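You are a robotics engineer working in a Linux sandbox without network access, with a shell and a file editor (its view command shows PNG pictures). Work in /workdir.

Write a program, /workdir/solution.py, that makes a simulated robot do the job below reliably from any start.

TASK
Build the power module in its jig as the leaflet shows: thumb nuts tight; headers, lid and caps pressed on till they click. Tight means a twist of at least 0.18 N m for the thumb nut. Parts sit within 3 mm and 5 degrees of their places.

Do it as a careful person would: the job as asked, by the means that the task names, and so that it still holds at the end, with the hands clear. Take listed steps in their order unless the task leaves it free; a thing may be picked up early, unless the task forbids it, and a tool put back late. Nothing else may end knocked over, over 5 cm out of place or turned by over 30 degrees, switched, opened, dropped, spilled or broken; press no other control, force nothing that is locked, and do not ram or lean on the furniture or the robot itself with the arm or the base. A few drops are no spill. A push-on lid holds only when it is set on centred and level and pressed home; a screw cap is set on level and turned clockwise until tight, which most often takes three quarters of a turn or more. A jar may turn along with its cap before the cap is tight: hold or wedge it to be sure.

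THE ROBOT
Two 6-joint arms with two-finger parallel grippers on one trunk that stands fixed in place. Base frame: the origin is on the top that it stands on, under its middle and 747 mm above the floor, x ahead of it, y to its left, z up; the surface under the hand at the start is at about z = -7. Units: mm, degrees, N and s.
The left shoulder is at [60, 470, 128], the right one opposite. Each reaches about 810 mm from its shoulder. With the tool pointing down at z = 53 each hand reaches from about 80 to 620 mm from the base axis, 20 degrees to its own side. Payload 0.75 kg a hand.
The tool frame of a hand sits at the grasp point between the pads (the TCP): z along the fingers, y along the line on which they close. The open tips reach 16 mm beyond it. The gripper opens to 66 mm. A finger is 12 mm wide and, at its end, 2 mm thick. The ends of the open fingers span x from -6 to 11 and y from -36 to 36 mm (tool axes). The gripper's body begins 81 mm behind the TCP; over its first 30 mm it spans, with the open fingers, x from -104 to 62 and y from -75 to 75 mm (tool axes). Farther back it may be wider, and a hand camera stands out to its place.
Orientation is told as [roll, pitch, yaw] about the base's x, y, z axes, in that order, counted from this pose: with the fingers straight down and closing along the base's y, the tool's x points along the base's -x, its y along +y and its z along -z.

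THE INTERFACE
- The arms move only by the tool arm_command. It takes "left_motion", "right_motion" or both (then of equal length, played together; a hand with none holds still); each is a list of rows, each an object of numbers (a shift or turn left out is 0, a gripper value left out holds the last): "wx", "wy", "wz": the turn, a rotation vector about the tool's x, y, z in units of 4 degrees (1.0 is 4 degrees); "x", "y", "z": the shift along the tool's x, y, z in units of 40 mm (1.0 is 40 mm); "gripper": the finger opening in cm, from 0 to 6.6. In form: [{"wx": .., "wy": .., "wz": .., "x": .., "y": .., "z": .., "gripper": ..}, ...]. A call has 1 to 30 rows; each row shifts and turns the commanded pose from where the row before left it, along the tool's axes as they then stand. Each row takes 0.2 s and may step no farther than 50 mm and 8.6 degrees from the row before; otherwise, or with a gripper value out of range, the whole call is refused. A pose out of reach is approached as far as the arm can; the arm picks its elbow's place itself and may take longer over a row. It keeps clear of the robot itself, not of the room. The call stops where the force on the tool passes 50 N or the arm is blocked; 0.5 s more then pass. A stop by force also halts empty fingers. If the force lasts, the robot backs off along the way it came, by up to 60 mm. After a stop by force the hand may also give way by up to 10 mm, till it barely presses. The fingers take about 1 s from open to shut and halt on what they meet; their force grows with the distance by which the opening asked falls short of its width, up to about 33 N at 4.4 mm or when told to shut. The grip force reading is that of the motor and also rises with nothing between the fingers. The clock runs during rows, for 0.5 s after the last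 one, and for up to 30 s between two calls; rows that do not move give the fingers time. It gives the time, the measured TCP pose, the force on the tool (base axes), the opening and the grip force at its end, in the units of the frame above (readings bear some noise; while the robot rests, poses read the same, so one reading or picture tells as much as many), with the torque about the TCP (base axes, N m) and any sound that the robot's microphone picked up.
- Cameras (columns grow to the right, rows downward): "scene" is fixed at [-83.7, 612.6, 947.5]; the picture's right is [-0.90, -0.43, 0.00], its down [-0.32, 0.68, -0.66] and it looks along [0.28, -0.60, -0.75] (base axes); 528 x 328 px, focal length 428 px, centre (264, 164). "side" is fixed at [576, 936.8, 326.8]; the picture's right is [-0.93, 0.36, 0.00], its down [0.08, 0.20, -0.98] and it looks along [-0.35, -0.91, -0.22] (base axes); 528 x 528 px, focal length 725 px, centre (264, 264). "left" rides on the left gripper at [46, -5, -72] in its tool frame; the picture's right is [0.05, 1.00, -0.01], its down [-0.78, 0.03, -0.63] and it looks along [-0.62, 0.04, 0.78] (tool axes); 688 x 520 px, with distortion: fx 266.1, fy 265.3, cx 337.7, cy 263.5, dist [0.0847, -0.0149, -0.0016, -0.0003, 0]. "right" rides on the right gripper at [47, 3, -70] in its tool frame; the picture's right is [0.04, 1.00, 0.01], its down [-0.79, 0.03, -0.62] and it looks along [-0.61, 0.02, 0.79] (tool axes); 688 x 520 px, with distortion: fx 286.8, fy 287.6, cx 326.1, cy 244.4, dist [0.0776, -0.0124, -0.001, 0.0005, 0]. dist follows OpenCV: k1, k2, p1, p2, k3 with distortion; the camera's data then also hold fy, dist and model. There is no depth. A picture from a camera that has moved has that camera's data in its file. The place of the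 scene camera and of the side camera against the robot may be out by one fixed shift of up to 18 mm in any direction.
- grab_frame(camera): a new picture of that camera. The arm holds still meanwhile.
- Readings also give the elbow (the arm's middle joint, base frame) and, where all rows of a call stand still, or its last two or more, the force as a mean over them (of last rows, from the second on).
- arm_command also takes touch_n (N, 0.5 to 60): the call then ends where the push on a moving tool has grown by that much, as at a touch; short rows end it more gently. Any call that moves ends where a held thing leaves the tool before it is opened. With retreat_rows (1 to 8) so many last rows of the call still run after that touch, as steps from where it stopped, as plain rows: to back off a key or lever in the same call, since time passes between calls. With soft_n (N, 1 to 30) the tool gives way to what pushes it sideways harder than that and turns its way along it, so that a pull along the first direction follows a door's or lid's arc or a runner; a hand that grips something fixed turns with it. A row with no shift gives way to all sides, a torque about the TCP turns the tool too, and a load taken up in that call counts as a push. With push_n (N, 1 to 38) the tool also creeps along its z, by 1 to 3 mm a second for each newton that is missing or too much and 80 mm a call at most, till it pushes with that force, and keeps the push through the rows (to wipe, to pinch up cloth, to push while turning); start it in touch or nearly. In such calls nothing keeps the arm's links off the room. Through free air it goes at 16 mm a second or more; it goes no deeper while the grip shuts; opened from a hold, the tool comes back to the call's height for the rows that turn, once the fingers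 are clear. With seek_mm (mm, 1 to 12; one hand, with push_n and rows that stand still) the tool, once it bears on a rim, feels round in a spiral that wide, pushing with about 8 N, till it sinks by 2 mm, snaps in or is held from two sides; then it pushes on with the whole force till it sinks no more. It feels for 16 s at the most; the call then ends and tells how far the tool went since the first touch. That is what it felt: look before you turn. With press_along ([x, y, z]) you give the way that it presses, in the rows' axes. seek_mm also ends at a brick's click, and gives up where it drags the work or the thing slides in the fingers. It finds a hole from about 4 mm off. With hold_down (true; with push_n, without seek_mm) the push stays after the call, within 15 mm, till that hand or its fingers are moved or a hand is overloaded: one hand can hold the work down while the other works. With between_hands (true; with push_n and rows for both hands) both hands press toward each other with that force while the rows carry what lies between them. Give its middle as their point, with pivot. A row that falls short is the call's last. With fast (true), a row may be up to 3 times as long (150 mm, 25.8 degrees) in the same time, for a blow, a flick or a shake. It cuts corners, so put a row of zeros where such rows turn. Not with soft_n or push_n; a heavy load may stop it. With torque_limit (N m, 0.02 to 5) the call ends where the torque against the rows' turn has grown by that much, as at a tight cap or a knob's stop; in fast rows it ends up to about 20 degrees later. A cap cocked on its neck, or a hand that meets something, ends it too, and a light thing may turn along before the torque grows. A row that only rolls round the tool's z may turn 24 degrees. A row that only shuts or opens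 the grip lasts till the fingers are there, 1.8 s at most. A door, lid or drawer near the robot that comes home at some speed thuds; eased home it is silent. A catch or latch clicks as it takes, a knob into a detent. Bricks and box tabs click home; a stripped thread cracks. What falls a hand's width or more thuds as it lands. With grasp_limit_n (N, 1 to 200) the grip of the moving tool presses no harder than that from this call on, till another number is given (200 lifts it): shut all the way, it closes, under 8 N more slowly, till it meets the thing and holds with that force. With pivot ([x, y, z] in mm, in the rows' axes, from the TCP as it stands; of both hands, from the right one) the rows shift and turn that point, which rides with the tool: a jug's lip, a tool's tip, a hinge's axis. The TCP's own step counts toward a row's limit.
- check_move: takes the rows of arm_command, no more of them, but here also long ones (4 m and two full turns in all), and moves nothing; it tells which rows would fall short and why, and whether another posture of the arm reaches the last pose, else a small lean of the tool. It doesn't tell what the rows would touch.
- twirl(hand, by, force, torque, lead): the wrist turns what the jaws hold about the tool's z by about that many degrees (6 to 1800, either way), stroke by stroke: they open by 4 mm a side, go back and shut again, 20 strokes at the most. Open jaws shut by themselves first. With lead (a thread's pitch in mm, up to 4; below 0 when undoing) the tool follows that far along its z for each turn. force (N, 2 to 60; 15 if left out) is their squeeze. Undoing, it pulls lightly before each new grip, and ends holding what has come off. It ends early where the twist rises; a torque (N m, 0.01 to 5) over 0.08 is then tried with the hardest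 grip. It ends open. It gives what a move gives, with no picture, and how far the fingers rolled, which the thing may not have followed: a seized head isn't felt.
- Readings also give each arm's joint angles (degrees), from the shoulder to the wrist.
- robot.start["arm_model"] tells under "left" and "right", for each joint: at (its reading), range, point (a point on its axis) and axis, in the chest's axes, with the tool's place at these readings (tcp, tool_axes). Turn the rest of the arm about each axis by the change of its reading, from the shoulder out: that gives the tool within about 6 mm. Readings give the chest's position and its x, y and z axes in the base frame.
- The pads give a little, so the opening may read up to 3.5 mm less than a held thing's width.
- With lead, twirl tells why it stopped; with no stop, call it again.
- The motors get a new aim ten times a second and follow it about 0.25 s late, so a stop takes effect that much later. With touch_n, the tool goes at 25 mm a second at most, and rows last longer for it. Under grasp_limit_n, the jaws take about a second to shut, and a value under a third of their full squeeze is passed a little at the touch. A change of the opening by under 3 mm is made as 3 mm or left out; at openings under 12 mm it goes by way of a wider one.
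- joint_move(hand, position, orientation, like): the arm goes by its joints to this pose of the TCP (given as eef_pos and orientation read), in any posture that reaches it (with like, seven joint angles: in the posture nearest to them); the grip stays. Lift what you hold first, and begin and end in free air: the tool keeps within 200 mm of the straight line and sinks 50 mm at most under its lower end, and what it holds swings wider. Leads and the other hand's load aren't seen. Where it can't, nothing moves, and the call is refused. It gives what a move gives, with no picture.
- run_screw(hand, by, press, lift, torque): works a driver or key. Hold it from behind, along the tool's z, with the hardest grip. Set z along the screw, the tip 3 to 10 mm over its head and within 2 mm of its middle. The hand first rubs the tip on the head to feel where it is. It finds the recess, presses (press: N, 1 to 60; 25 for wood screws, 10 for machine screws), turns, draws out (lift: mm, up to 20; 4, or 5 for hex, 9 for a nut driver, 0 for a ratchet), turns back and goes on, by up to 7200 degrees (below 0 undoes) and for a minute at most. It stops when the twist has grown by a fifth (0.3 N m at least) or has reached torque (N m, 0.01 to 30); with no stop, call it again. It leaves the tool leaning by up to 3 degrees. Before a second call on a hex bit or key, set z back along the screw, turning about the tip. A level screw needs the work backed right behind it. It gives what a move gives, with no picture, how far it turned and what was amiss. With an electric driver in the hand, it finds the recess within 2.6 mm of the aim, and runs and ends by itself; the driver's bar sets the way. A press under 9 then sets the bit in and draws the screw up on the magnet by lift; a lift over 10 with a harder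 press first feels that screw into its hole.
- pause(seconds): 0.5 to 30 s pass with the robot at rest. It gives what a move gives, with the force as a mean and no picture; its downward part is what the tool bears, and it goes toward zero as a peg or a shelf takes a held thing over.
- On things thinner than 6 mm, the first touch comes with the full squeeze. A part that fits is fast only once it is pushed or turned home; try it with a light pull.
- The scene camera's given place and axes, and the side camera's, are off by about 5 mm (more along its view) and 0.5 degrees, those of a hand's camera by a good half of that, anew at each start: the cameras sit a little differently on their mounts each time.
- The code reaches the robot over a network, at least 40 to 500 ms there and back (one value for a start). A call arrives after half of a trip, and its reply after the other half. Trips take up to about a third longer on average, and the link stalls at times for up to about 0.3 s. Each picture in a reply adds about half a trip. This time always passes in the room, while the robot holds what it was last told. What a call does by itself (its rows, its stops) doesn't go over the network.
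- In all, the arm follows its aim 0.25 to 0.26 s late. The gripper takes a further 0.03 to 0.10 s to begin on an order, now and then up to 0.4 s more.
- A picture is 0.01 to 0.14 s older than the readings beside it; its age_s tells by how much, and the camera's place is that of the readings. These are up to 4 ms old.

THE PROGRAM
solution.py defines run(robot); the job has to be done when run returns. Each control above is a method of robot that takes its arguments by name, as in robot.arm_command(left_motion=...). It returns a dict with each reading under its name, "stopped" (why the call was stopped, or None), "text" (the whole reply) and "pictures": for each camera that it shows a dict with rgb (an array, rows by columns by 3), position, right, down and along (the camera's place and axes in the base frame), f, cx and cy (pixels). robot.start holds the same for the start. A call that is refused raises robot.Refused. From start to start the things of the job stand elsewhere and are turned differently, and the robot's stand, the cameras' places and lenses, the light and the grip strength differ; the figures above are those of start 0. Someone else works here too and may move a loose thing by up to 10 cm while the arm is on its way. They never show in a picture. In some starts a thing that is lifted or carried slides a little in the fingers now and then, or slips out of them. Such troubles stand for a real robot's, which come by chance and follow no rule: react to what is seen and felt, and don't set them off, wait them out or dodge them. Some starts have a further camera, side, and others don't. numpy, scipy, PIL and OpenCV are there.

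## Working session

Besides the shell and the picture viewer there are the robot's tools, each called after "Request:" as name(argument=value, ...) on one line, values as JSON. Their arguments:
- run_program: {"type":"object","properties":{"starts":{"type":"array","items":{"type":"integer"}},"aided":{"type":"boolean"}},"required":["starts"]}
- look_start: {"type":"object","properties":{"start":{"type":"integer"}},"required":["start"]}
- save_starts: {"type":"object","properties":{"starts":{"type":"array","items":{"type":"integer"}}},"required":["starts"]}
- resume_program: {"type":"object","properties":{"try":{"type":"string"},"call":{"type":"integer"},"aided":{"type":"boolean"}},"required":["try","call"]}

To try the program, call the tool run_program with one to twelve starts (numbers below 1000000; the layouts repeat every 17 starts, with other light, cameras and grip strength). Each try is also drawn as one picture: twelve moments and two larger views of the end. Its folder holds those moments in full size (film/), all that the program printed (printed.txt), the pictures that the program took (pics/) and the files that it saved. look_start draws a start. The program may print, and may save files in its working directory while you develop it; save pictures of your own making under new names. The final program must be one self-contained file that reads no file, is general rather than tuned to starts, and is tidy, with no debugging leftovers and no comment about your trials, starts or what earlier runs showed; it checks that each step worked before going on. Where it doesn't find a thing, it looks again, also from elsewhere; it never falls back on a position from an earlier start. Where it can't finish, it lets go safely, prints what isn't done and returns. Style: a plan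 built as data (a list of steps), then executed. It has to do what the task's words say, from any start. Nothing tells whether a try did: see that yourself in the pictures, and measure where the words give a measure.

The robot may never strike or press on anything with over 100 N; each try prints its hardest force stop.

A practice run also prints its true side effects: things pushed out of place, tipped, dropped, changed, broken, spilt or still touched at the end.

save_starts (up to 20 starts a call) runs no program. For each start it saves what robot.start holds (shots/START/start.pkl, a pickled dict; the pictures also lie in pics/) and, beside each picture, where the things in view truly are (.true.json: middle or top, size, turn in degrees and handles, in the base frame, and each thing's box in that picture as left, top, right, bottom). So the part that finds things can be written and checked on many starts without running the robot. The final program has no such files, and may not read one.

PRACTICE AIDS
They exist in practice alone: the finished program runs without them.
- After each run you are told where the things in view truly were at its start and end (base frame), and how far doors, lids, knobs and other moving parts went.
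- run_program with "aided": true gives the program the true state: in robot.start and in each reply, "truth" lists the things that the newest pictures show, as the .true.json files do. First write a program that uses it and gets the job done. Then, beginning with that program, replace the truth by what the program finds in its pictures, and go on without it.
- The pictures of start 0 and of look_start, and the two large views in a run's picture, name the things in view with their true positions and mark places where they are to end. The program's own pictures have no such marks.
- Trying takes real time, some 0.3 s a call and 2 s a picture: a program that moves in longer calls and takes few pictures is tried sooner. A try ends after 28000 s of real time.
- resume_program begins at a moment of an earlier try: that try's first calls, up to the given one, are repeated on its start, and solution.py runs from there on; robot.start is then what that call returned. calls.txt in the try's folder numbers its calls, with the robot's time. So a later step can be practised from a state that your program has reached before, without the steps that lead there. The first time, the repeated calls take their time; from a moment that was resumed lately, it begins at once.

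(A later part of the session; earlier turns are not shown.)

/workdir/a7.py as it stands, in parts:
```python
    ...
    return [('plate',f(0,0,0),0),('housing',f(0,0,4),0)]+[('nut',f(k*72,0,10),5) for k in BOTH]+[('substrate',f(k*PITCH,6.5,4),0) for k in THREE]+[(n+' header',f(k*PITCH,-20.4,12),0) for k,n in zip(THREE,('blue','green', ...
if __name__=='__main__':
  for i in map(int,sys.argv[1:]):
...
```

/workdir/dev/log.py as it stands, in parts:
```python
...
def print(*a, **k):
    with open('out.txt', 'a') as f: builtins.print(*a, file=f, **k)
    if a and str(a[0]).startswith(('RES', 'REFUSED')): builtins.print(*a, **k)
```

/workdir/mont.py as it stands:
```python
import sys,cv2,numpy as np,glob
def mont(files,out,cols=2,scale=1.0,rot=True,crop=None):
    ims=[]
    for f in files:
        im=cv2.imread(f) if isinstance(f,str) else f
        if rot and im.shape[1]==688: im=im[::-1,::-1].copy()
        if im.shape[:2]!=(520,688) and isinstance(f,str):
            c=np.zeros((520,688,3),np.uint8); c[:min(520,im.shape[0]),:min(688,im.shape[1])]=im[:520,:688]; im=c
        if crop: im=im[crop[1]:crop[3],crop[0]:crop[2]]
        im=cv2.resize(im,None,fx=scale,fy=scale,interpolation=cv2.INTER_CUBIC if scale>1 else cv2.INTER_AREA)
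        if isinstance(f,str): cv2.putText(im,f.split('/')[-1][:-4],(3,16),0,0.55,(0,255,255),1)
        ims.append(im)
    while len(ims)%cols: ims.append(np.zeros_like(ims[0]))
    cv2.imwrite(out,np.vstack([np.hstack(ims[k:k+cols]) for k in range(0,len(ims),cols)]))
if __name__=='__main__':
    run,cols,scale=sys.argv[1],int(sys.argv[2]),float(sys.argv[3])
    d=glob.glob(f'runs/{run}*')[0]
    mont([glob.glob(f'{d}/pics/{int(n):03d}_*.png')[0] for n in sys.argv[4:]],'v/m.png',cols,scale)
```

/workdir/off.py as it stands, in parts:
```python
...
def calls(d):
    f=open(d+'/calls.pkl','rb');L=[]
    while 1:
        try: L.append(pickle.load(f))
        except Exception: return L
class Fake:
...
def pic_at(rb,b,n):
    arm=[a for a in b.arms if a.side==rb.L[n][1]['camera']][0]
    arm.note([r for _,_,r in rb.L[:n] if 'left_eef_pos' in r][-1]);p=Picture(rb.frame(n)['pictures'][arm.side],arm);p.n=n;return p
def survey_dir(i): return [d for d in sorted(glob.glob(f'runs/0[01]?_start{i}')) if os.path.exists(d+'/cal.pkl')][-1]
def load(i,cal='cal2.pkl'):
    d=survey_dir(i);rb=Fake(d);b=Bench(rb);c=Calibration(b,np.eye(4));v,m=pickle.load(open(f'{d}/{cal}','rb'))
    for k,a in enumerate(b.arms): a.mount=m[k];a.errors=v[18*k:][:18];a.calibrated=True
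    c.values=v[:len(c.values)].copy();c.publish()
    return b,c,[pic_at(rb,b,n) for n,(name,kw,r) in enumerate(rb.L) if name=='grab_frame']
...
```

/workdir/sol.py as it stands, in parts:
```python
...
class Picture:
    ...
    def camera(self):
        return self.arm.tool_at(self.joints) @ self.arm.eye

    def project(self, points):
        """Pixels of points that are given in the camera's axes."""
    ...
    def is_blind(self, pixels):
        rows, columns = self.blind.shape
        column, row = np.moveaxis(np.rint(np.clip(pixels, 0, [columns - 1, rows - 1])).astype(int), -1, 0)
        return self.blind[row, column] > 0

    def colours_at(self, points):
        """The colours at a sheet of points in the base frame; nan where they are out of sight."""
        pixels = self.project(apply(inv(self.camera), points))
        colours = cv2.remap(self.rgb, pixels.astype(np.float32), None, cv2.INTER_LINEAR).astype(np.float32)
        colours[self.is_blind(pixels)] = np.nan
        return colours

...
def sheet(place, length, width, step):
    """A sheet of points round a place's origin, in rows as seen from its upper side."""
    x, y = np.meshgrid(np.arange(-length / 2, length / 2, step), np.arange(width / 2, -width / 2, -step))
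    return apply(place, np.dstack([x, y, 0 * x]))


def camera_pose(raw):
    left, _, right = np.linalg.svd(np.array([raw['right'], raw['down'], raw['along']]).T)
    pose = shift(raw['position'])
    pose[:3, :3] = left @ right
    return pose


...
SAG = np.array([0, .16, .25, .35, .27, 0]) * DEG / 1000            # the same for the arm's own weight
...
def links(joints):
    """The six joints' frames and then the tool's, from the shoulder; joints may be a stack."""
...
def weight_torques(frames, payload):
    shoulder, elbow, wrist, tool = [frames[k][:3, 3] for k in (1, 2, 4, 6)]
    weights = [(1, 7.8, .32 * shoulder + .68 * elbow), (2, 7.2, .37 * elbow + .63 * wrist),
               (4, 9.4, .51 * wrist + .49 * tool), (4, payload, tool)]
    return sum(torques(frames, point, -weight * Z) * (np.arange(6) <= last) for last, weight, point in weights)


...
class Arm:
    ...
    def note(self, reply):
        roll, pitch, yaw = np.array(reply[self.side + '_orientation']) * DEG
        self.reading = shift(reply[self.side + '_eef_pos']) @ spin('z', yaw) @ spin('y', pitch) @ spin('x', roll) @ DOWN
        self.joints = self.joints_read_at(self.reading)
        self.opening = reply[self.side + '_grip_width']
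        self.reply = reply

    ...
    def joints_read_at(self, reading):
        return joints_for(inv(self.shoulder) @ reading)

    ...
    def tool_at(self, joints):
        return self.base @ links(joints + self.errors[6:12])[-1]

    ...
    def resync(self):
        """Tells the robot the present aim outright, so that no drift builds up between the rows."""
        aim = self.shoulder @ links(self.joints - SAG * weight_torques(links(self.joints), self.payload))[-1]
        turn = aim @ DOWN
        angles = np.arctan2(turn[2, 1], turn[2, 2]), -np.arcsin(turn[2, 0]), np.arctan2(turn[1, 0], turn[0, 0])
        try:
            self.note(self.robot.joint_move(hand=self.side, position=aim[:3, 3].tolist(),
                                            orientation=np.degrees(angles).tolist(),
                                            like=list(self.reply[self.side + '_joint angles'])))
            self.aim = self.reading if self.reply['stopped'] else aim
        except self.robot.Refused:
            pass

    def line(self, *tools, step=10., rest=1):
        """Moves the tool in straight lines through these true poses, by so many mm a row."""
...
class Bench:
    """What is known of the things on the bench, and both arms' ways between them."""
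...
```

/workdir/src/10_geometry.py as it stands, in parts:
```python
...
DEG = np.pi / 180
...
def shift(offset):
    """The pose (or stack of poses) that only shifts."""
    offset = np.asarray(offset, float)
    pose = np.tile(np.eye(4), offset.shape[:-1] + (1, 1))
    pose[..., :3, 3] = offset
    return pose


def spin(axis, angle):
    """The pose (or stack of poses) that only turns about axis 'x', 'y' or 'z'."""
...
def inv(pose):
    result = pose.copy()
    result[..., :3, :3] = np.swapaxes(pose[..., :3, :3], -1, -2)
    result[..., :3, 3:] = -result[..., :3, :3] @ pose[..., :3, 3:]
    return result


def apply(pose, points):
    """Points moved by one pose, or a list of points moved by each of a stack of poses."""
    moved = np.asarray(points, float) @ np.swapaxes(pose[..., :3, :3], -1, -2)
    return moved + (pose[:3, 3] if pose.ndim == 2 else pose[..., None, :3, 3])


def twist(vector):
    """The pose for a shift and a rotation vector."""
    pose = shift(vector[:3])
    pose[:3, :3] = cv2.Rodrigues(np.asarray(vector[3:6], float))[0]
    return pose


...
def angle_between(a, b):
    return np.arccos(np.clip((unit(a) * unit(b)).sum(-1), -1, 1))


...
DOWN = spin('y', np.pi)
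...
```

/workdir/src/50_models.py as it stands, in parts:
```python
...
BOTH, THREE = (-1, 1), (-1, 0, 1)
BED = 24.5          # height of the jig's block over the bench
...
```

Request:
run_program(starts=[0,1,5,11])

```text
start 0: the program crashed; ended at 275 s after 142 calls; force stops 0; side effects: none; picture: runs/010_start0/film.png
truly, at the start (base frame, mm): copper base plate middle [313.0, 196.0, 8.0], turned -92.0 degrees; module housing middle [199.0, 226.0, 7.0], turned 133.0 degrees; chip substrate middle [437.0, -349.0, 10.0], turned 180.0 degrees; chip substrate middle [300.0, -266.0, 16.0], turned -151.0 degrees; chip substrate middle [194.0, -455.0, 13.0], turned -128.0 degrees; thumb nut middle [427.0, -471.0, 5.0], turned -18.0 degrees; thumb nut middle [386.0, -217.0, 5.0], turned -141.0 degrees; blue signal header middle [40.0, -145.0, -4.0], turned 38.0 degrees; green signal header middle [306.0, -328.0, 2.0], turned 152.0 degrees; yellow signal header middle [0.0, -193.0, -4.0], turned 30.0 degrees; module lid middle [448.0, 82.0, 4.0], turned -96.0 degrees; terminal cap middle [59.0, -305.0, -1.0], turned -160.0 degrees; terminal cap middle [163.0, -97.0, -1.0], turned -75.0 degrees; terminal cap middle [75.0, -53.0, -1.0], turned -23.0 degrees; leaflet middle [573.0, -106.0, 125.0], turned -102.0 degrees
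truly, at the end (base frame, mm): copper base plate middle [342.0, -96.0, -6.0], turned 72.0 degrees; module housing middle [199.0, 226.0, 7.0], turned 133.0 degrees; chip substrate middle [437.0, -349.0, 10.0], turned 180.0 degrees; chip substrate middle [300.0, -266.0, 16.0], turned -151.0 degrees; chip substrate middle [194.0, -455.0, 13.0], turned -128.0 degrees; thumb nut middle [427.0, -471.0, 5.0], turned -18.0 degrees; thumb nut middle [386.0, -217.0, 5.0], turned -141.0 degrees; blue signal header middle [40.0, -145.0, -4.0], turned 38.0 degrees; green signal header middle [306.0, -328.0, 2.0], turned 152.0 degrees; yellow signal header middle [0.0, -193.0, -4.0], turned 30.0 degrees; module lid middle [448.0, 82.0, 4.0], turned -96.0 degrees; terminal cap middle [59.0, -305.0, -1.0], turned -160.0 degrees; terminal cap middle [163.0, -97.0, -1.0], turned -75.0 degrees; terminal cap middle [75.0, -53.0, -1.0], turned -23.0 degrees
RES ['blue header', 'green header', 'yellow header'] [] 0.9529822746020569
RES plate #136 seated 0.25 [ 0.94 -0.94 21.09 -2.33 -0.56  0.06] nominal [ 0.99 -0.98 22.13]
Traceback (most recent call last):
  File "solution.py", line 1516, in run
    pick(bench, part, grasp, pics)
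    ~~~~^^^^^^^^^^^^^^^^^^^^^^^^^^
  File "solution.py", line 1343, in pick
    raise Trouble(f'the {part.name} is no longer where it was')
<run_path>.Trouble: the housing is no longer where it was

start 1: the program ran to its end; ended at 388 s after 198 calls; force stops 0; side effects: none; picture: runs/010_start1/film.png
truly, at the start (base frame, mm): copper base plate middle [166.0, 255.0, 8.0], turned -83.0 degrees; module housing middle [294.0, 347.0, 8.0], turned -144.0 degrees; chip substrate middle [378.0, -434.0, 11.0], turned -148.0 degrees; chip substrate middle [204.0, -156.0, 11.0], turned 16.0 degrees; chip substrate middle [546.0, -314.0, 11.0], turned -78.0 degrees; thumb nut middle [339.0, -60.0, 6.0], turned 117.0 degrees; thumb nut middle [68.0, -174.0, 6.0], turned 81.0 degrees; blue signal header middle [427.0, -44.0, -4.0], turned 68.0 degrees; green signal header middle [431.0, -440.0, -4.0], turned 52.0 degrees; yellow signal header middle [220.0, -257.0, 2.0], turned -107.0 degrees; module lid middle [391.0, 71.0, 0.0], turned -174.0 degrees; terminal cap middle [465.0, -309.0, 0.0], turned 158.0 degrees; terminal cap middle [354.0, -251.0, 6.0], turned -26.0 degrees; terminal cap middle [31.0, -296.0, 0.0], turned 52.0 degrees; leaflet middle [567.0, 5.0, 125.0], turned -88.0 degrees
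truly, at the end (base frame, mm): copper base plate middle [229.0, -16.0, 23.0], turned -87.0 degrees; module housing middle [229.0, -16.0, 34.0], turned -88.0 degrees; chip substrate middle [378.0, -434.0, 11.0], turned -148.0 degrees; chip substrate middle [204.0, -156.0, 11.0], turned 16.0 degrees; chip substrate middle [546.0, -314.0, 11.0], turned -78.0 degrees; thumb nut middle [232.0, -86.0, 51.0], turned -178.0 degrees; thumb nut middle [68.0, -174.0, 6.0], turned 81.0 degrees; blue signal header middle [427.0, -44.0, -4.0], turned 68.0 degrees; green signal header middle [431.0, -440.0, -4.0], turned 52.0 degrees; yellow signal header middle [220.0, -257.0, 2.0], turned -107.0 degrees; module lid middle [391.0, 71.0, 0.0], turned -174.0 degrees; terminal cap middle [465.0, -309.0, 0.0], turned 158.0 degrees; terminal cap middle [354.0, -251.0, 6.0], turned -26.0 degrees; terminal cap middle [31.0, -296.0, 0.0], turned 52.0 degrees; leaflet middle [567.0, 5.0, 125.0], turned -88.0 degrees
RES ['blue header', 'green header', 'yellow header'] [] 0.998617819434197
RES plate #135 seated 0.95 [-0.71 -0.53  6.01  0.29  0.03  0.07] nominal [0.71 0.53 6.02]
RES housing #163 seated 0.96 [ 0.68  0.17  6.23 -0.19  0.01 -0.28] nominal [ 0.68  0.17 10.23]
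RES nut #198 seated 0.43 [ 0.3  -0.25  4.82  0.77 -2.62  0.  ] nominal [71.75 -0.3  14.83]

start 5: the program ran to its end; ended at 345 s after 206 calls; force stops 0; side effects: none; picture: runs/010_start5/film.png
truly, at the start (base frame, mm): copper base plate middle [153.0, 259.0, 14.0], turned -79.0 degrees; module housing middle [266.0, 357.0, 12.0], turned 10.0 degrees; chip substrate middle [446.0, -242.0, 22.0], turned -97.0 degrees; chip substrate middle [213.0, -151.0, 16.0], turned -168.0 degrees; chip substrate middle [456.0, -385.0, 16.0], turned 132.0 degrees; thumb nut middle [311.0, -292.0, 17.0], turned 18.0 degrees; thumb nut middle [357.0, -449.0, 11.0], turned 97.0 degrees; blue signal header middle [182.0, -405.0, 2.0], turned 121.0 degrees; yellow signal header middle [500.0, -218.0, 7.0], turned 67.0 degrees; green signal header middle [221.0, -90.0, 2.0], turned 21.0 degrees; module lid middle [269.0, 125.0, 5.0], turned -165.0 degrees; terminal cap middle [365.0, -8.0, 5.0], turned 79.0 degrees; terminal cap middle [433.0, 38.0, 5.0], turned 34.0 degrees; terminal cap middle [426.0, -11.0, 5.0], turned 50.0 degrees; leaflet middle [588.0, 68.0, 131.0], turned -79.0 degrees
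truly, at the end (base frame, mm): copper base plate middle [269.0, -14.0, 25.0], turned -75.0 degrees; module housing middle [269.0, -14.0, 34.0], turned -75.0 degrees; chip substrate middle [446.0, -242.0, 22.0], turned -97.0 degrees; chip substrate middle [213.0, -151.0, 16.0], turned -168.0 degrees; chip substrate middle [456.0, -385.0, 16.0], turned 132.0 degrees; thumb nut middle [311.0, -292.0, 17.0], turned 18.0 degrees; thumb nut middle [287.0, -82.0, 54.0], turned -75.0 degrees; blue signal header middle [182.0, -405.0, 2.0], turned 121.0 degrees; yellow signal header middle [500.0, -218.0, 7.0], turned 67.0 degrees; green signal header middle [221.0, -90.0, 2.0], turned 21.0 degrees; module lid middle [269.0, 125.0, 5.0], turned -165.0 degrees; terminal cap middle [365.0, -8.0, 5.0], turned 79.0 degrees; terminal cap middle [433.0, 38.0, 5.0], turned 34.0 degrees; terminal cap middle [426.0, -11.0, 5.0], turned 50.0 degrees; leaflet middle [588.0, 68.0, 131.0], turned -79.0 degrees
RES ['blue header', 'yellow header', 'green header'] [] 0.984290616521206
RES plate #130 seated 0.98 [ 1.4  -0.39 19.77  0.29 -0.03 -0.04] nominal [-1.42  0.4  20.08]
RES housing #177 seated 0.90 [ 0.01 -0.67  0.17  0.36 -0.43  0.47] nominal [ 0.01 -0.68  4.17]
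RES nut #206 seated 0.44 [-1.34 -0.15  0.36  0.98  0.69  0.  ] nominal [70.64 -0.15 10.37]

start 11: the program crashed; ended at 68 s after 37 calls; force stops 1, the hardest at 50 N; side effects: none; picture: runs/010_start11/film.png
truly, at the start (base frame, mm): copper base plate middle [84.0, 260.0, 10.0], turned -68.0 degrees; module housing middle [21.0, 187.0, 5.0], turned 126.0 degrees; chip substrate middle [328.0, -45.0, 12.0], turned 4.0 degrees; chip substrate middle [141.0, -131.0, 12.0], turned -119.0 degrees; chip substrate middle [389.0, -210.0, 18.0], turned -76.0 degrees; thumb nut middle [69.0, -183.0, 7.0], turned 17.0 degrees; thumb nut middle [308.0, 131.0, 7.0], turned 29.0 degrees; blue signal header middle [141.0, -262.0, -2.0], turned 44.0 degrees; yellow signal header middle [330.0, -343.0, 3.0], turned -133.0 degrees; green signal header middle [100.0, -268.0, -2.0], turned -5.0 degrees; module lid middle [324.0, 22.0, 2.0], turned 18.0 degrees; terminal cap middle [354.0, -94.0, 1.0], turned 21.0 degrees; terminal cap middle [311.0, -124.0, 1.0], turned 46.0 degrees; terminal cap middle [387.0, -49.0, 1.0], turned 13.0 degrees; leaflet middle [500.0, 50.0, 127.0], turned -79.0 degrees
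truly, at the end (base frame, mm): copper base plate middle [84.0, 260.0, 10.0], turned -68.0 degrees; module housing middle [21.0, 187.0, 5.0], turned 126.0 degrees; chip substrate middle [328.0, -45.0, 12.0], turned 4.0 degrees; chip substrate middle [141.0, -131.0, 12.0], turned -119.0 degrees; chip substrate middle [389.0, -210.0, 18.0], turned -76.0 degrees; thumb nut middle [69.0, -183.0, 7.0], turned 17.0 degrees; thumb nut middle [308.0, 131.0, 7.0], turned 29.0 degrees; blue signal header middle [141.0, -262.0, -2.0], turned 44.0 degrees; yellow signal header middle [330.0, -343.0, 3.0], turned -133.0 degrees; green signal header middle [100.0, -268.0, -2.0], turned -5.0 degrees; module lid middle [324.0, 22.0, 2.0], turned 18.0 degrees; terminal cap middle [354.0, -94.0, 1.0], turned 21.0 degrees; terminal cap middle [311.0, -124.0, 1.0], turned 46.0 degrees; terminal cap middle [387.0, -49.0, 1.0], turned 13.0 degrees; leaflet middle [500.0, 50.0, 127.0], turned -79.0 degrees
Traceback (most recent call last):
  File "solution.py", line 1489, in run
    pictures = look_round(bench); headers = read_leaflet(bench, pictures); discover(bench, pictures)
  File "solution.py", line 1175, in look_round
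    picture = look_down(bench, arm, np.array([x, y * arm.sign, bench.top]))
  File "solution.py", line 1092, in look_down
    bench.travel(arm, postures[np.argmin(2 * angle_between(eyes - target, Z) + abs(postures - arm.joints).max(1))])
    ~~~~~~~~~~~~^^^^^^^^^^^^^^^^^^^^^^^^^^^^^^^^^^^^^^^^^^^^^^^^^^^^^^^^^^^^^^^^^^^^^^^^^^^^^^^^^^^^^^^^^^^^^^^^^^^
  File "solution.py", line 827, in travel
    arm.follow(np.array([np.interp(times, along, joint) for joint in knots.T]).T)
    ~~~~~~~~~~^^^^^^^^^^^^^^^^^^^^^^^^^^^^^^^^^^^^^^^^^^^^^^^^^^^^^^^^^^^^^^^^^^^
  File "solution.py", line 606, in follow
    self.send(aims, rest)
    ~~~~~~~~~^^^^^^^^^^^^
  File "solution.py", line 593, in send
    self.command(rows + [{'x': 0.}] * rest)
    ~~~~~~~~~~~~^^^^^^^^^^^^^^^^^^^^^^^^^^^
  File "solution.py", line 579, in command
    raise Trouble(f'the {self.side} arm stopped: {self.reply["stopped"]}')
<run_path>.Trouble: the left arm stopped: stopped in row 19 (left hand): the force on the tool passed its limit at 50 N (the readings are from after the stop); the commanded pose is now the measured one
```

```bash
cd /workdir && cat > sn.py <<'E'
import sys,glob,cv2
from mont import mont
fs=[]
for a in sys.argv[1:]:
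    d,*r=a.split(':');F=sorted(glob.glob(f'runs/{d}/snaps/*.jpg'),key=lambda f:int(f.split('/')[-1].split('_')[1]))
    if len(r)==2: F=[f for f in F if int(r[0])<=int(f.split('/')[-1][:4])<=int(r[1])]
    if len(r)==1: F=[f for f in F if r[0] in f.split('/')[-1]]
    fs+=F
mont([cv2.imread(f) for f in fs[:30]],'v/m.png',min(6,len(fs)),1,False);print(len(fs))
E
sed -n '/== plate/,$p' runs/010_start1/out.txt | cut -c1-170; python3 sn.py 010_start1
```

```text
== plate
  close 0.9397733388678297 [ 0.27 -0.18 -0.18 -1.02 -0.22 -0.02]
  last look #112 0.98 [-1.38  0.19 -0.29  1.14  0.13  0.01]
    down [ 1.33 -0.53  0.38] [ 0.05 -0.07 -0.02  0.31 -0.21 -0.42]
    down [-0.81 -0.42 -0.33] [-0.01 -0.01  0.1  -0.35 -0.2   0.49]
  gripped #117 53.3 of 53.7 33.2 [ 0.04 -0.31  0.69 -0.09 -0.11 -0.1 ]
  in hand #120 0.9 77 [-1.68  0.12 -0.23] [ 0.89  0.09 -0.05]
    align jig 0.0 0 [0. 0. 0.]
    down [-1.17  0.61 -0.05] [-0.01 -0.09  0.16 -0.24  0.07  0.52]
    down [-0.03 -1.18  1.75] [-0.01 -0.13 -0.12 -0.09 -0.08 -0.03]
    down [-0.46  0.47  0.96] [ 0.02 -0.27  0.29 -0.12 -0.13  0.01]
    down [-0.25  1.57 -1.93] [ 0.02 -0.    0.39  0.03 -0.12 -0.13]
    down [-0.11 -0.5  -1.24] [-0.08  0.11  0.06  0.11 -0.24 -0.25]
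  in hand #126 0.92 77 [ 0.18  0.01 -0.03] [-0.02 -0.09  0.02]
    align jig 1.0 24 [-0.12 -0.24  0.35]
  over seat [-0.07 -0.02 20.98 -0.14  0.14  0.12]
    lower 8 [ 0.33 -1.33  0.61] [0.9, -1.5, 0.9]
    lower 16.6 [ 0.23 -0.63  8.99] [0.9, -3.5, 13.6]
  lowered [-2.06 -0.49  5.99 -0.14  0.14  0.02]
STATE 128 clock 262.3 cpu 14
    align jig 0.99 91 [-0.04 -0.19 -0.22]
    align jig 0.96 103 [ 0.17  0.08 -0.09]
RES plate #135 seated 0.95 [-0.71 -0.53  6.01  0.29  0.03  0.07] nominal [0.71 0.53 6.02]
STATE 135 clock 272.3 cpu 14
== housing
  close 0.9333634049028985 [-0.04 -0.09  0.15  0.19 -0.01  0.02]
  last look #141 0.92 [ 0.38 -0.03  0.33 -0.1  -0.04 -0.04]
    down [2.35 1.45 0.67] [ 0.61  0.2  -0.41 -0.16  0.36  0.59]
    down [ 1.23 -3.45 -0.01] [-0.7   0.36 -0.43  0.19 -0.11 -0.72]
    down [ 0.11 -1.99  0.57] [-0.27 -0.02 -0.11 -0.23 -0.02 -0.01]
  gripped #147 53.1 of 53.9 21.9 [-0.32 -0.94  1.34  0.4  -0.16 -0.12]
  in hand #150 0.95 196 [-0.23  0.09 -1.18] [-0.02  0.18 -0.07]
    align jig 0.0 0 [0. 0. 0.]
    down [ 1.07 -0.11  1.9 ] [-0.03 -0.1  -0.2   0.34  0.18 -0.18]
    down [-0.23  2.16 -0.58] [ 0.02 -0.35  0.75  0.08 -0.31 -0.17]
    down [-0.48 -0.32 -0.21] [-0.07 -0.04  0.12  0.01 -0.17  0.26]
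  in hand #154 0.94 196 [-0.   -0.01 -0.01] [-0.01  0.   -0.  ]
    align jig 0.99 17 [-0.26 -0.22  0.05]
  over seat [ 0.12 -0.26 18.18  0.05 -0.09 -0.33]
    lower 8 [0.42 0.69 0.52] [0.6, -1.6, 3.3]
    lower 13.7 [ 0.12 -1.15  9.61] [1.5, -5.5, 15.1]
  lowered [ 0.8   0.31  6.57  0.21 -0.7  -0.33]
STATE 156 clock 310.6 cpu 14
    align jig 0.99 64 [ 0.06  0.08 -0.35]
    align jig 0.97 89 [ 0.29 -0.11 -0.14]
RES housing #163 seated 0.96 [ 0.68  0.17  6.23 -0.19  0.01 -0.28] nominal [ 0.68  0.17 10.23]
STATE 163 clock 320.7 cpu 14
== nut
  close 0.6768659367238071 [ 0.7  -0.26 -0.02  0.   -1.15  0.  ]
  last look #170 0.63 [ 0.22  0.26 -1.37  0.12 -1.08  0.  ]
    down [0.49 0.97 1.98] [ 0.02 -0.06 -0.29 -0.05  0.24 -0.02]
    down [ 0.54 -0.52 -1.37] [-0.02  0.06  0.1  -0.05 -0.28 -0.26]
  gripped #175 25.4 of 26.4 21.7 [ 0.21 -0.13 -0.06  0.01 -0.1   0.21]
  in hand #178 0.73 45 [-1.45 -0.01  3.  ] [-0.18 -0.27 -0.18]
    align jig 0.97 23 [-0.25 -0.23 -0.36]
    align housing 0.93 127 [-0.33 -0.07 -0.32]
    down [-1.36  1.37  0.52] [ 0.04 -0.23  0.04  0.19 -0.44 -0.39]
    down [ 0.51  0.51 -0.37] [ 0.02  0.28 -0.24 -0.11  0.22  0.04]
    down [-0.29  0.76 -0.49] [-0.    0.16 -0.21  0.15 -0.   -0.3 ]
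    down [-0.08 -0.6   0.51] [-0.04 -0.08 -0.07  0.27  0.18 -0.11]
    down [-0.31 -0.31 -0.47] [ 0.13  0.08  0.1  -0.19  0.1   0.33]
  in hand #184 0.7 44 [-0.14  0.09  0.31] [-0.13  0.19 -0.12]
    align jig 0.97 23 [-0.36  0.1  -0.38]
    align housing 0.91 146 [-0.42  0.41 -0.39]
  over seat [ 0.04  0.86 11.71  0.2   0.37  0.  ]
    down [-1.12 -0.13 -0.9 ] [ 0.2   0.12  0.07 -0.06  0.09  0.37]
    down [ 2.    0.71 -0.07] [-0.27  0.03  0.01 -0.3  -0.35 -0.09]
    down [-0.62 -1.66  0.42] [ 0.1  -0.38  0.55 -0.2  -0.15  0.15]
    down [ 0.22 -0.08  0.89] [-0.13 -0.11 -0.18  0.37  0.09 -0.34]
  in hand #189 0.74 44 [ 0.1   0.04 -0.18] [-0.11 -0.13 -0.11]
    align jig 0.97 22 [-0.28 -0.13 -0.29]
    align housing 0.92 146 [-0.35  0.12 -0.27]
  over seat [-0.05 -0.07 13.5   0.14 -0.35  0.  ]
    lower 8 [0.47 0.11 0.24] [-0.6, 0.5, 3.4]
    lower 8.8 [0.69 0.24 6.41] [-3.8, -3.6, 12.7]
  lowered [-1.53 -0.19  3.48  0.37  0.12 -0.15]
STATE 191 clock 375.1 cpu 15
    align jig 0.98 68 [-0.01 -0.16 -0.06]
    align housing 0.41 271 [ 0.07  0.49 -0.87]
    align jig 0.85 91 [ 0.    0.22 -0.31]
    align housing 0.7 242 [ 0.2   1.67 -1.86]
RES nut #198 seated 0.43 [ 0.3  -0.25  4.82  0.77 -2.62  0.  ] nominal [71.75 -0.3  14.83]
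STATE 198 clock 387.3 cpu 15
16
```

View /workdir/v/m.png

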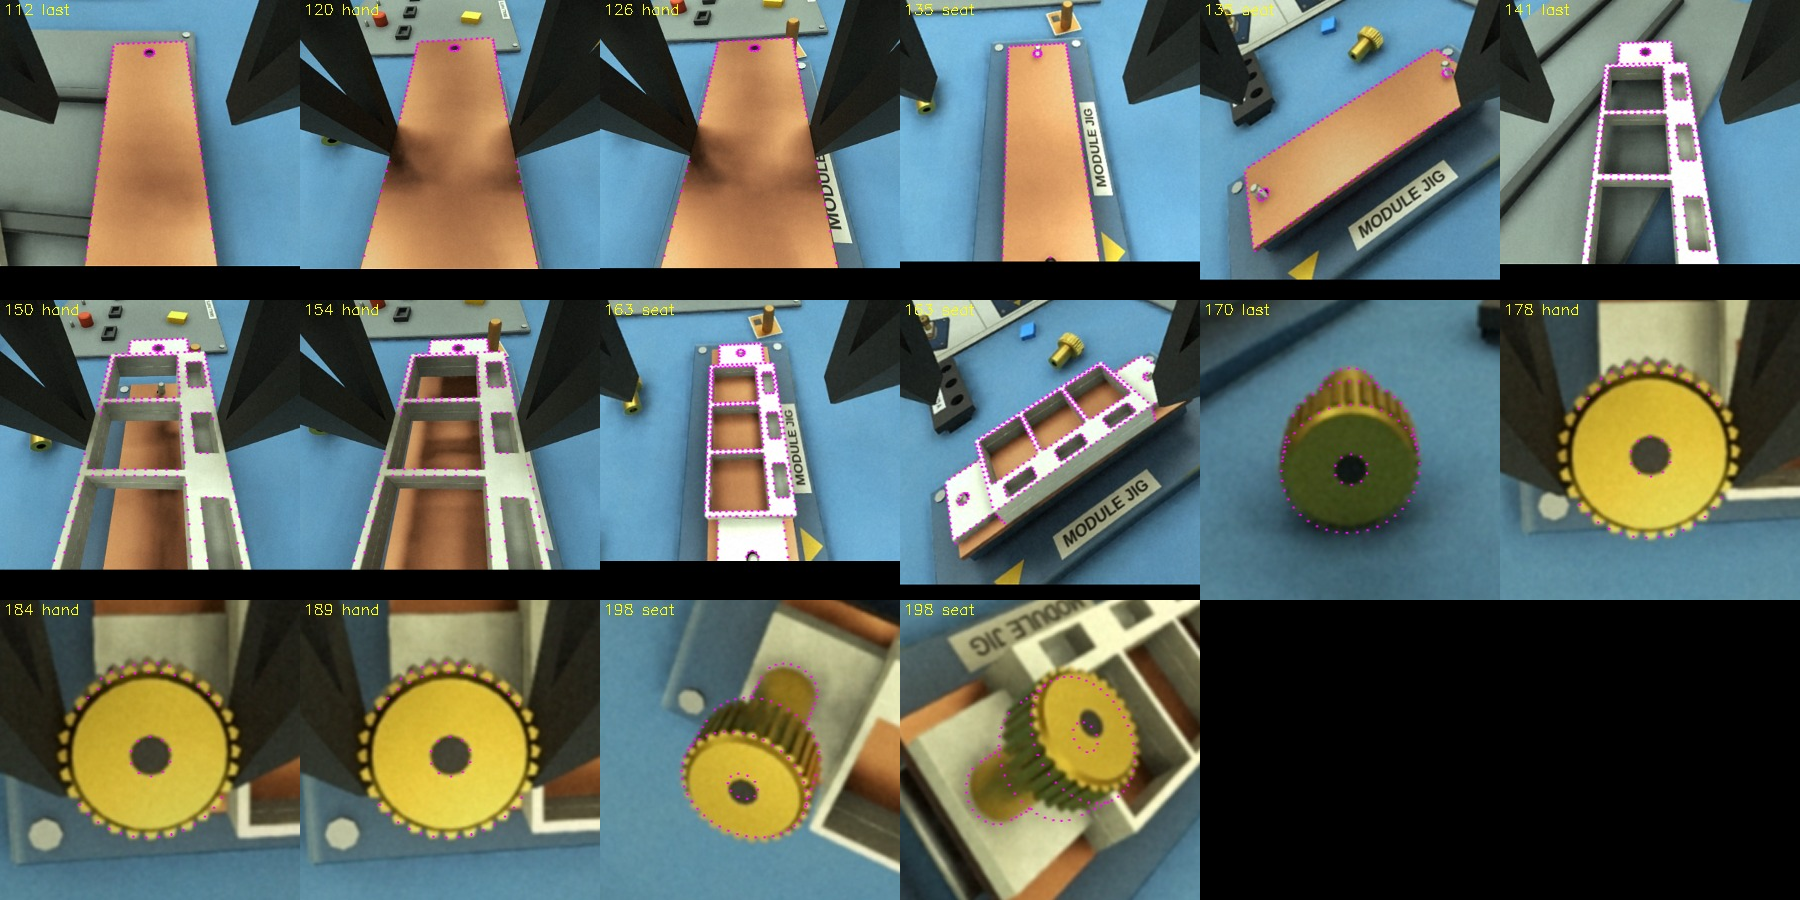

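```bash
cd /workdir && for d in 010_start0 010_start5; do echo $d; sed -n '/== plate/,$p' runs/$d/out.txt | grep -v "align\|STATE\|   down" | cut -c1-200; done; cat runs/010_start11/out.txt | cut -c1-200; cat > a10.py <<'E'
from off import *
import off
class U(pickle.Unpickler):
    def persistent_load(s,k): return None if k=='ROBOT' else getattr(sol,k)
def state(d,k=0): return U(open(sorted(glob.glob(f'runs/{d}/state_*.pkl'))[k],'rb')).load()
def pics(d,b,lo=0,hi=9999):
    rb=Fake('runs/'+d);return [pic_at(rb,b,n) for n in rb.png if lo<=n<=hi]
if __name__=='__main__':
  ims=[]
  for d in ('010_start1','010_start5','010_start0'):
    b=state(d)[0];J=b.fixtures['jig'].place;s=b.scale;C=[]
    for p in pics(d,b,5,150):
        for k in BOTH:
            x=apply(J,np.array([k*72,0,BED+12])*s);e=p.camera[:3,3]-x;q=apply(inv(p.camera),x)
            if q[2]>10 and not p.is_blind(p.project(q)) and p.opening>60: C.append((np.linalg.norm(e)/np.sin(angle_between(e,Z))/p.lens[0,0],p,x,e))
    for _,p,x,e in sorted(C,key=lambda c:c[0])[:6]:
        im=np.nan_to_num(p.colours_at(sheet(shift(x)@spin('z',np.arctan2(e[1],e[0])+90*DEG)@spin('x',90*DEG),24*s,34*s,.1*s)))[:340,:240,::-1].astype(np.uint8).copy()
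        for h in range(0,30,5): cv2.line(im,(0,290-10*h),(15,290-10*h),(0,255,255));cv2.putText(im,str(h),(18,294-10*h),0,.4,(0,255,255))
        for w in (-3,-2,2,3): cv2.line(im,(120+10*w,0),(120+10*w,40),(0,255,255))
        ims.append(im)
  mont(ims,'v/m.png',6,1,False)
E
python3 a10.py
```

```text
010_start0
== plate
  close 0.9731312118778337 [-0.63 -1.64  0.56  1.15  0.15  0.02]
  last look #113 0.79 [-1.41  0.63 -0.44  0.52 -0.4  -0.05]
  gripped #118 50.9 of 51.3 32.9 [ 0.64 -0.24  0.73 -0.17  0.22 -0.1 ]
  in hand #121 0.96 83 [-2.98  1.14 -0.36] [-0.4   0.24  0.08]
  in hand #127 0.92 84 [-0.09  0.01 -0.  ] [-0.    0.05 -0.01]
  over seat [-0.01 -0.1  23.    0.03  0.   -0.28]
    lower 8 [ 0.97 -1.51  3.79] [3.8, -9.3, 7.0]
  lowered [ 1.29  1.26 18.8   0.26 -0.38 -0.21]
  in hand #129 0.91 84 [-0.14 -0.02  0.05] [-0.29 -0.19 -0.05]
RES plate #136 seated 0.25 [ 0.94 -0.94 21.09 -2.33 -0.56  0.06] nominal [ 0.99 -0.98 22.13]
== housing
  close 0.9083248313456168 [1.05 0.29 0.74 0.05 0.01 0.06]
  last look #142 0.34 [ 0.01 -0.76 -0.15  0.29  0.04 -0.11]
010_start5
== plate
  close 0.9512411383887427 [-0.15 -0.37  0.3  -0.24 -0.16 -0.08]
  last look #107 0.98 [-1.14 -0.08 -0.97 -0.18 -0.03  0.1 ]
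  gripped #112 52.5 of 53.0 32.7 [ 0.42 -0.02  0.6  -0.01  0.1  -0.  ]
  in hand #115 0.92 77 [-1.13  0.19  0.12] [ 0.36  0.01 -0.06]
  in hand #121 0.94 77 [-0.09 -0.02 -0.04] [-0.3  -0.02 -0.01]
  over seat [-0.09 -0.62 21.79 -0.34  0.17 -0.03]
    lower 8 [-0.16  0.34  5.68] [1.9, -7.4, 10.2]
  lowered [ 0.24 -0.57 19.46 -0.45  0.37 -0.08]
  in hand #123 0.9 77 [-0.07 -0.07 -0.24] [ 0.19  0.76 -0.11]
RES plate #130 seated 0.98 [ 1.4  -0.39 19.77  0.29 -0.03 -0.04] nominal [-1.42  0.4  20.08]
== housing
  close 0.9372038694567218 [ 0.21 -0.21  0.03  0.01  0.07 -0.04]
  last look #136 0.94 [ 0.    0.26  0.18 -0.03  0.04 -0.  ]
  gripped #141 52.5 of 53.2 23.1 [ 0.39  0.14  0.39 -0.1   0.2   0.  ]
  in hand #144 0.96 194 [ 0.07  0.18 -0.63] [-0.08 -0.17 -0.35]
  in hand #150 0.96 194 [ 0.03  0.01 -0.35] [0.13 0.36 0.04]
  over seat [ 0.84  0.88 20.27 -0.18  0.    0.  ]
  in hand #156 0.96 194 [ 0.05 -0.   -0.95] [0.08 0.06 0.07]
  over seat [ 0.39 -0.91 20.16 -0.05 -0.02 -0.04]
  in hand #162 0.96 193 [-0.   -0.   -0.43] [-0.1  -0.3  -0.06]
  over seat [-0.86 -2.07 16.27 -0.24 -0.04 -0.26]
  in hand #168 0.95 193 [-0.    0.   -0.01] [-0.01  0.01 -0.  ]
  over seat [-1.01 -0.8  18.06 -0.04  0.18  0.01]
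    lower 8 [ 0.82 -0.31  0.28] [-1.4, 0.7, 1.9]
    lower 13.3 [ 0.16 -0.3   3.41] [1.6, -3.0, 6.8]
  lowered [-0.    0.02  0.39  0.1  -0.42  0.12]
RES housing #177 seated 0.90 [ 0.01 -0.67  0.17  0.36 -0.43  0.47] nominal [ 0.01 -0.68  4.17]
== nut
  close 0.794349257976433 [ 0.77  0.42 -0.42  0.42 -0.61  0.01]
  last look #184 0.72 [ 0.03 -0.16 -1.55  0.26 -1.51  0.  ]
  gripped #188 24.8 of 26.0 22.2 [ 0.5  -0.27  0.35  0.23 -0.3   0.42]
  in hand #191 0.68 58 [-1.01 -0.11 -0.18] [-0.4  -4.7  -0.48]
  in hand #197 0.8 60 [-1.84 -0.23  2.74] [-0.3   0.06 -0.36]
  over seat [ 0.28  0.48  9.02  0.63 -0.13 -0.  ]
    lower 8 [ 0.25 -0.15  0.73] [0.8, -1.0, 5.3]
    lower 4.8 [-1.13  1.    3.98] [-2.4, -3.6, 9.0]
  lowered [-1.22 -0.15  1.09  0.59  0.58 -0.11]
RES nut #206 seated 0.44 [-1.34 -0.15  0.36  0.98  0.69  0.  ] nominal [70.64 -0.15 10.37]
jig? [122.29  55.45   5.  ] 1.0 161
   #37 arm_command: stops so far: 1, the hardest at 50 N | stopped in row 19 (left hand): the force on the tool passed its limit at 50 N (the readings are from after the stop); the commanded pose is n
```

View /workdir/v/m.png

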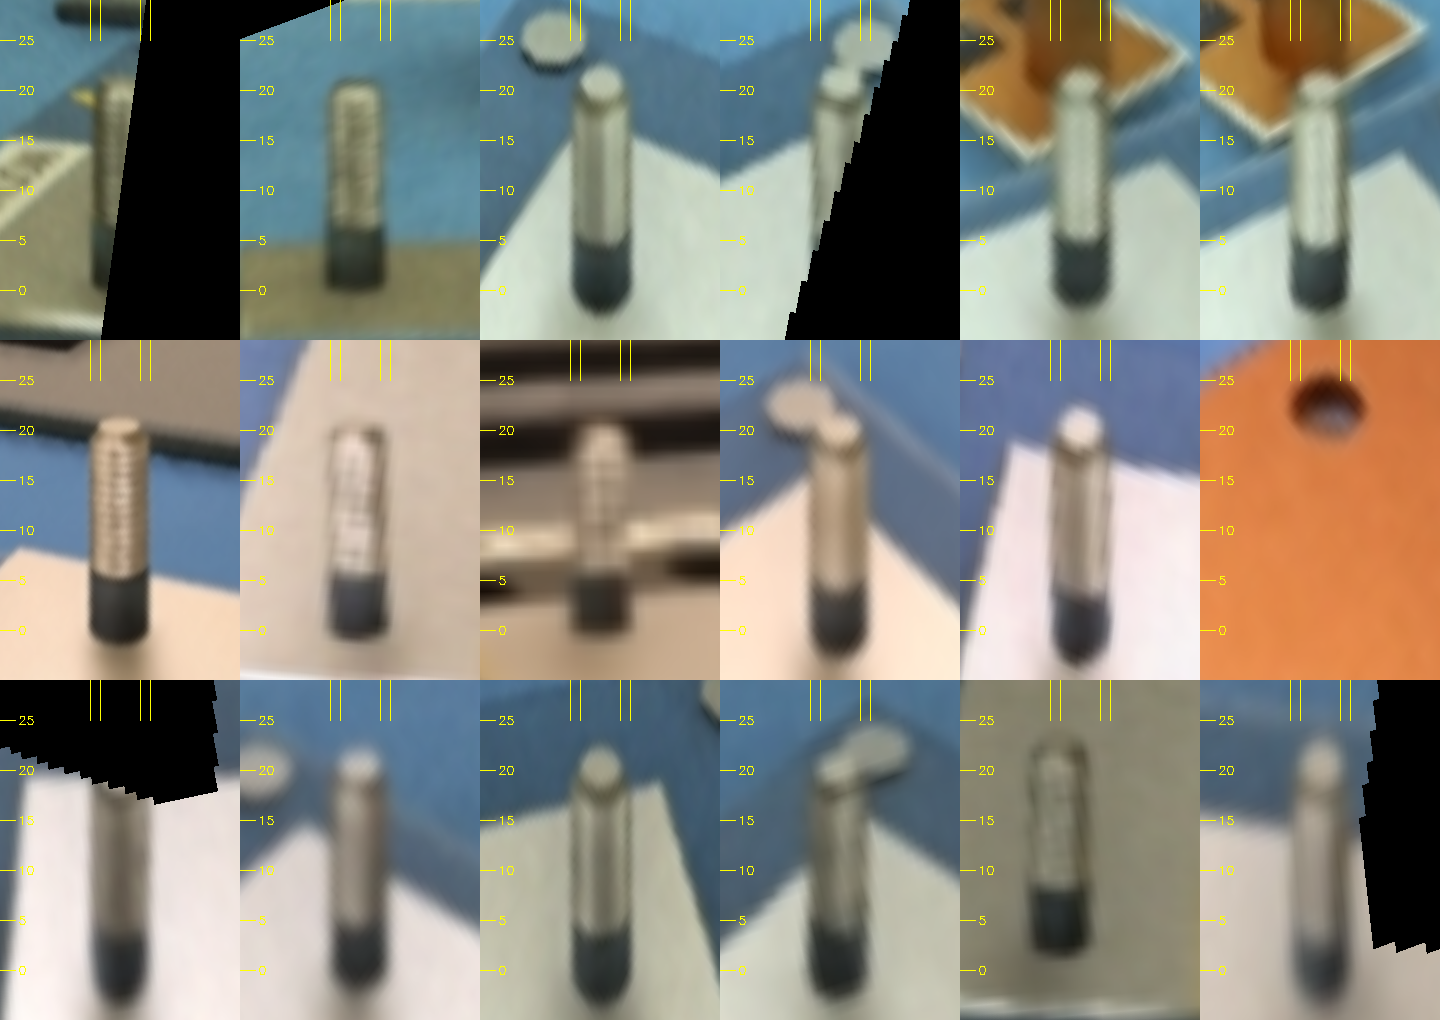

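```bash
cd /workdir && cat > a11.py <<'E'
from off import *
def track(d,side):
    L=calls('runs/'+d);rb=Fake('runs/'+d);b=Bench(rb);a=[x for x in b.arms if x.side==side][0];aim=a.reading;out=[]
    for n,(name,kw,r) in enumerate(L):
        if name=='joint_move' and kw['hand']==side:
            o=np.array(kw['orientation'])*DEG;aim=shift(kw['position'])@spin('z',o[2])@spin('y',o[1])@spin('x',o[0])@DOWN;a.note(r);out.append((n,np.array([a.joints_read_at(aim)]),a.joints,r))
        if name=='arm_command' and side+'_motion' in kw:
            Q=[]
            for row in kw[side+'_motion']:
                aim=aim@twist(np.array([row.get(k,0) for k in('x','y','z','wx','wy','wz')])*np.repeat([40,4*DEG],3));Q.append(a.joints_read_at(aim))
            a.note(r);out.append((n,np.array(Q),a.joints,r))
            if r['stopped']: aim=a.reading
    return a,out
if __name__=='__main__':
  for side,rng in (('left',range(120,129)),('left',range(143,156)),('right',range(178,190))):
    a,O=track('010_start1',side)
    for n,Q,q,r in O:
        if n in rng and len(Q)>1:
            sag=SAG*weight_torques(links(q),0)
            print(n,len(Q),'aim',Q[-1]/DEG,'got-aim-sag',(q-Q[-1]-sag)/DEG,'last',(Q[-1]-Q[-min(5,len(Q))])/DEG)
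    print()
  a,O=track('010_start11','left');n,Q,q,r=O[-1];print(O[-2][2]/DEG,q/DEG,r['left_eef_pos'],r['left_wrist_force']);print(np.c_[Q/DEG,a.tool_at(Q)[:,:3,3]][::3])
E
python3 a11.py
```

```text
121 7 aim [-71.28  35.94  68.39   0.32  74.53  19.94] got-aim-sag [ 0.3  -0.93 -0.16 -0.11  0.03  0.52] last [-0.88  1.6   0.84  0.5  -1.37 -1.28]
122 6 aim [-71.28  36.02  68.24   0.53  74.47  19.48] got-aim-sag [ 0.3  -1.05 -0.29 -0.18 -0.06  0.44] last [-0.88  2.68  1.71  0.74 -1.54 -1.75]
123 6 aim [-71.27  36.1   68.31   0.59  74.52  19.49] got-aim-sag [ 0.31 -1.27  0.04 -0.26 -0.15  0.46] last [-0.87  2.76  1.78  0.79 -1.49 -1.73]
124 6 aim [-71.28  36.26  68.14   0.66  74.59  19.49] got-aim-sag [ 0.33 -1.16  0.32 -0.18 -0.22  0.33] last [-0.88  2.92  1.61  0.86 -1.42 -1.74]
125 6 aim [-71.29  36.26  67.91   0.64  74.66  19.57] got-aim-sag [ 0.25 -1.06  0.22 -0.08 -0.42  0.14] last [-0.89  2.92  1.37  0.85 -1.35 -1.66]
127 4 aim [-71.05  36.81  68.61   0.57  73.37  19.68] got-aim-sag [-0.04 -0.95 -0.2   0.06 -0.2  -0.05] last [-0.    0.34  0.45  0.   -0.79 -0.01]
128 7 aim [-71.1   38.11  69.49   0.64  71.08  19.59] got-aim-sag [ 0.03 -1.52 -0.89 -0.07  1.29  0.17] last [-0.01  0.59  0.61  0.   -1.19 -0.02]

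143 3 aim [-23.08  -6.11 136.65  -9.38  47.13 130.83] got-aim-sag [ 0.75 -0.54 -0.72  0.24  0.03  0.51] last [-0.79  3.39  2.28 -0.67 -5.23 -0.36]
144 7 aim [-23.3   -3.3  137.91 -10.06  43.13 131.57] got-aim-sag [ 0.88 -0.58 -0.41 -0.01  0.04  0.82] last [-0.3   1.48  0.69 -0.5  -2.12 -1.52]
145 6 aim [-23.85  -3.48 138.28  -9.92  42.81 131.04] got-aim-sag [ 0.13 -0.24 -0.8   0.2  -0.1   0.04] last [-0.3   2.52  1.56 -0.63 -2.28 -2.04]
146 6 aim [-23.43  -3.69 138.54 -10.04  42.87 131.46] got-aim-sag [ 0.14 -0.4  -0.73 -0.11 -0.08  0.33] last [-0.98  2.3   1.82 -0.75 -2.21 -1.62]
148 6 aim [-23.3  -10.28 133.8   -8.47  52.37 129.19] got-aim-sag [ 0.    0.2   0.51 -0.15 -0.42  0.05] last [ 0.02 -3.44 -2.2   0.77  5.55 -1.15]
149 15 aim [-70.94  35.36  63.31  -0.29  79.72  20.05] got-aim-sag [ 0.19 -0.92 -0.2   0.06  0.23  0.34] last [ -8.23   7.84 -12.23   1.43   4.8  -18.9 ]
151 7 aim [-70.93  36.16  66.85  -0.48  76.34  20.17] got-aim-sag [ 0.22 -0.91 -0.85  0.32  0.11  0.16] last [-0.81  0.49  0.91 -0.61 -1.39 -1.62]
152 6 aim [-70.9   36.25  67.03  -0.78  76.18  20.34] got-aim-sag [ 0.24 -1.25 -0.08  0.37 -0.22  0.01] last [-0.79  2.34  2.27 -0.91 -1.63 -1.45]
153 6 aim [-70.92  36.46  66.61  -0.83  76.37  20.44] got-aim-sag [ 0.16 -1.15 -0.29  0.35 -0.27  0.33] last [-0.8   2.55  1.85 -0.96 -1.44 -1.35]
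155 4 aim [-70.76  36.89  67.47  -0.49  74.98  20.77] got-aim-sag [ 0.05 -1.35 -0.09  0.06 -0.31  0.03] last [-0.    0.32  0.49 -0.   -0.81  0.  ]

179 6 aim [ 86.27  15.67 111.55 -55.46  61.73 -64.46] got-aim-sag [ 0.33 -0.94 -0.68  0.36 -0.08 -0.03] last [-0.86  1.03  0.55 -0.69 -0.91 -2.19]
180 6 aim [ 86.23  15.88 111.51 -55.63  62.12 -64.11] got-aim-sag [ 0.34 -0.64 -0.92  0.24  0.19  0.06] last [-0.89  2.66  1.77 -1.21 -1.04 -1.83]
181 6 aim [ 86.22  15.72 111.65 -55.56  61.99 -64.14] got-aim-sag [ 0.33 -0.59 -1.04  0.43  0.09 -0.26] last [-0.9   2.49  1.91 -1.15 -1.17 -1.86]
182 6 aim [ 86.22  15.62 111.78 -55.66  61.99 -63.96] got-aim-sag [ 0.3  -0.73 -1.03  0.64  0.27 -0.25] last [-0.9   2.4   2.04 -1.24 -1.17 -1.68]
183 6 aim [ 86.25  15.67 111.83 -55.82  61.88 -63.89] got-aim-sag [ 0.44 -0.62 -0.9   0.34  0.3   0.12] last [-0.88  2.44  2.08 -1.4  -1.28 -1.61]
185 6 aim [ 86.2   15.6  111.74 -55.61  61.78 -63.98] got-aim-sag [ 0.51 -0.58 -0.93  0.47  0.3   0.16] last [-0.88  2.44  2.09 -1.41 -1.28 -1.61]
186 6 aim [ 86.02  15.49 111.68 -55.56  61.69 -64.31] got-aim-sag [ 0.22 -0.56 -0.93  0.18 -0.07  0.04] last [-1.06  2.33  2.03 -1.35 -1.37 -1.94]
187 6 aim [ 86.18  15.47 111.67 -55.38  61.91 -64.26] got-aim-sag [ 0.43 -0.94 -0.38  0.1  -0.08  0.22] last [-0.9   2.31  2.02 -1.17 -1.15 -1.89]
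188 6 aim [ 86.12  15.7  111.34 -55.26  62.   -64.35] got-aim-sag [ 0.26 -0.91 -0.78  0.55  0.07 -0.18] last [-0.96  2.54  1.69 -1.05 -1.06 -1.98]

[-54.94  29.38  54.54  13.24  83.88 126.94] [ -5.52  12.66  76.15 -14.06  87.54  90.86] [489.6, 379.8, 220.3] [-2.0, 0.7, -1.7]
[[-54.94  29.27  49.98  13.31  83.81 126.94 413.6   45.63 230.53]
 [-47.46   9.21  73.92   9.54  84.24 121.6  387.04 162.16 258.12]
 [-38.19  13.66  57.67   4.87  84.52 115.22 458.92 177.56 319.72]
 [-26.69  15.7   54.04  -0.91  84.93 107.3  510.04 240.15 323.79]
 [-13.39  11.7   60.88  -7.6   85.41  98.14 520.49 333.28 315.77]
 [ -3.52  12.73  72.68 -12.57  85.82  91.35 509.72 398.9  238.66]
 [ -1.8   15.47  77.61 -13.43  85.91  90.17 499.02 409.87 190.61]]
```

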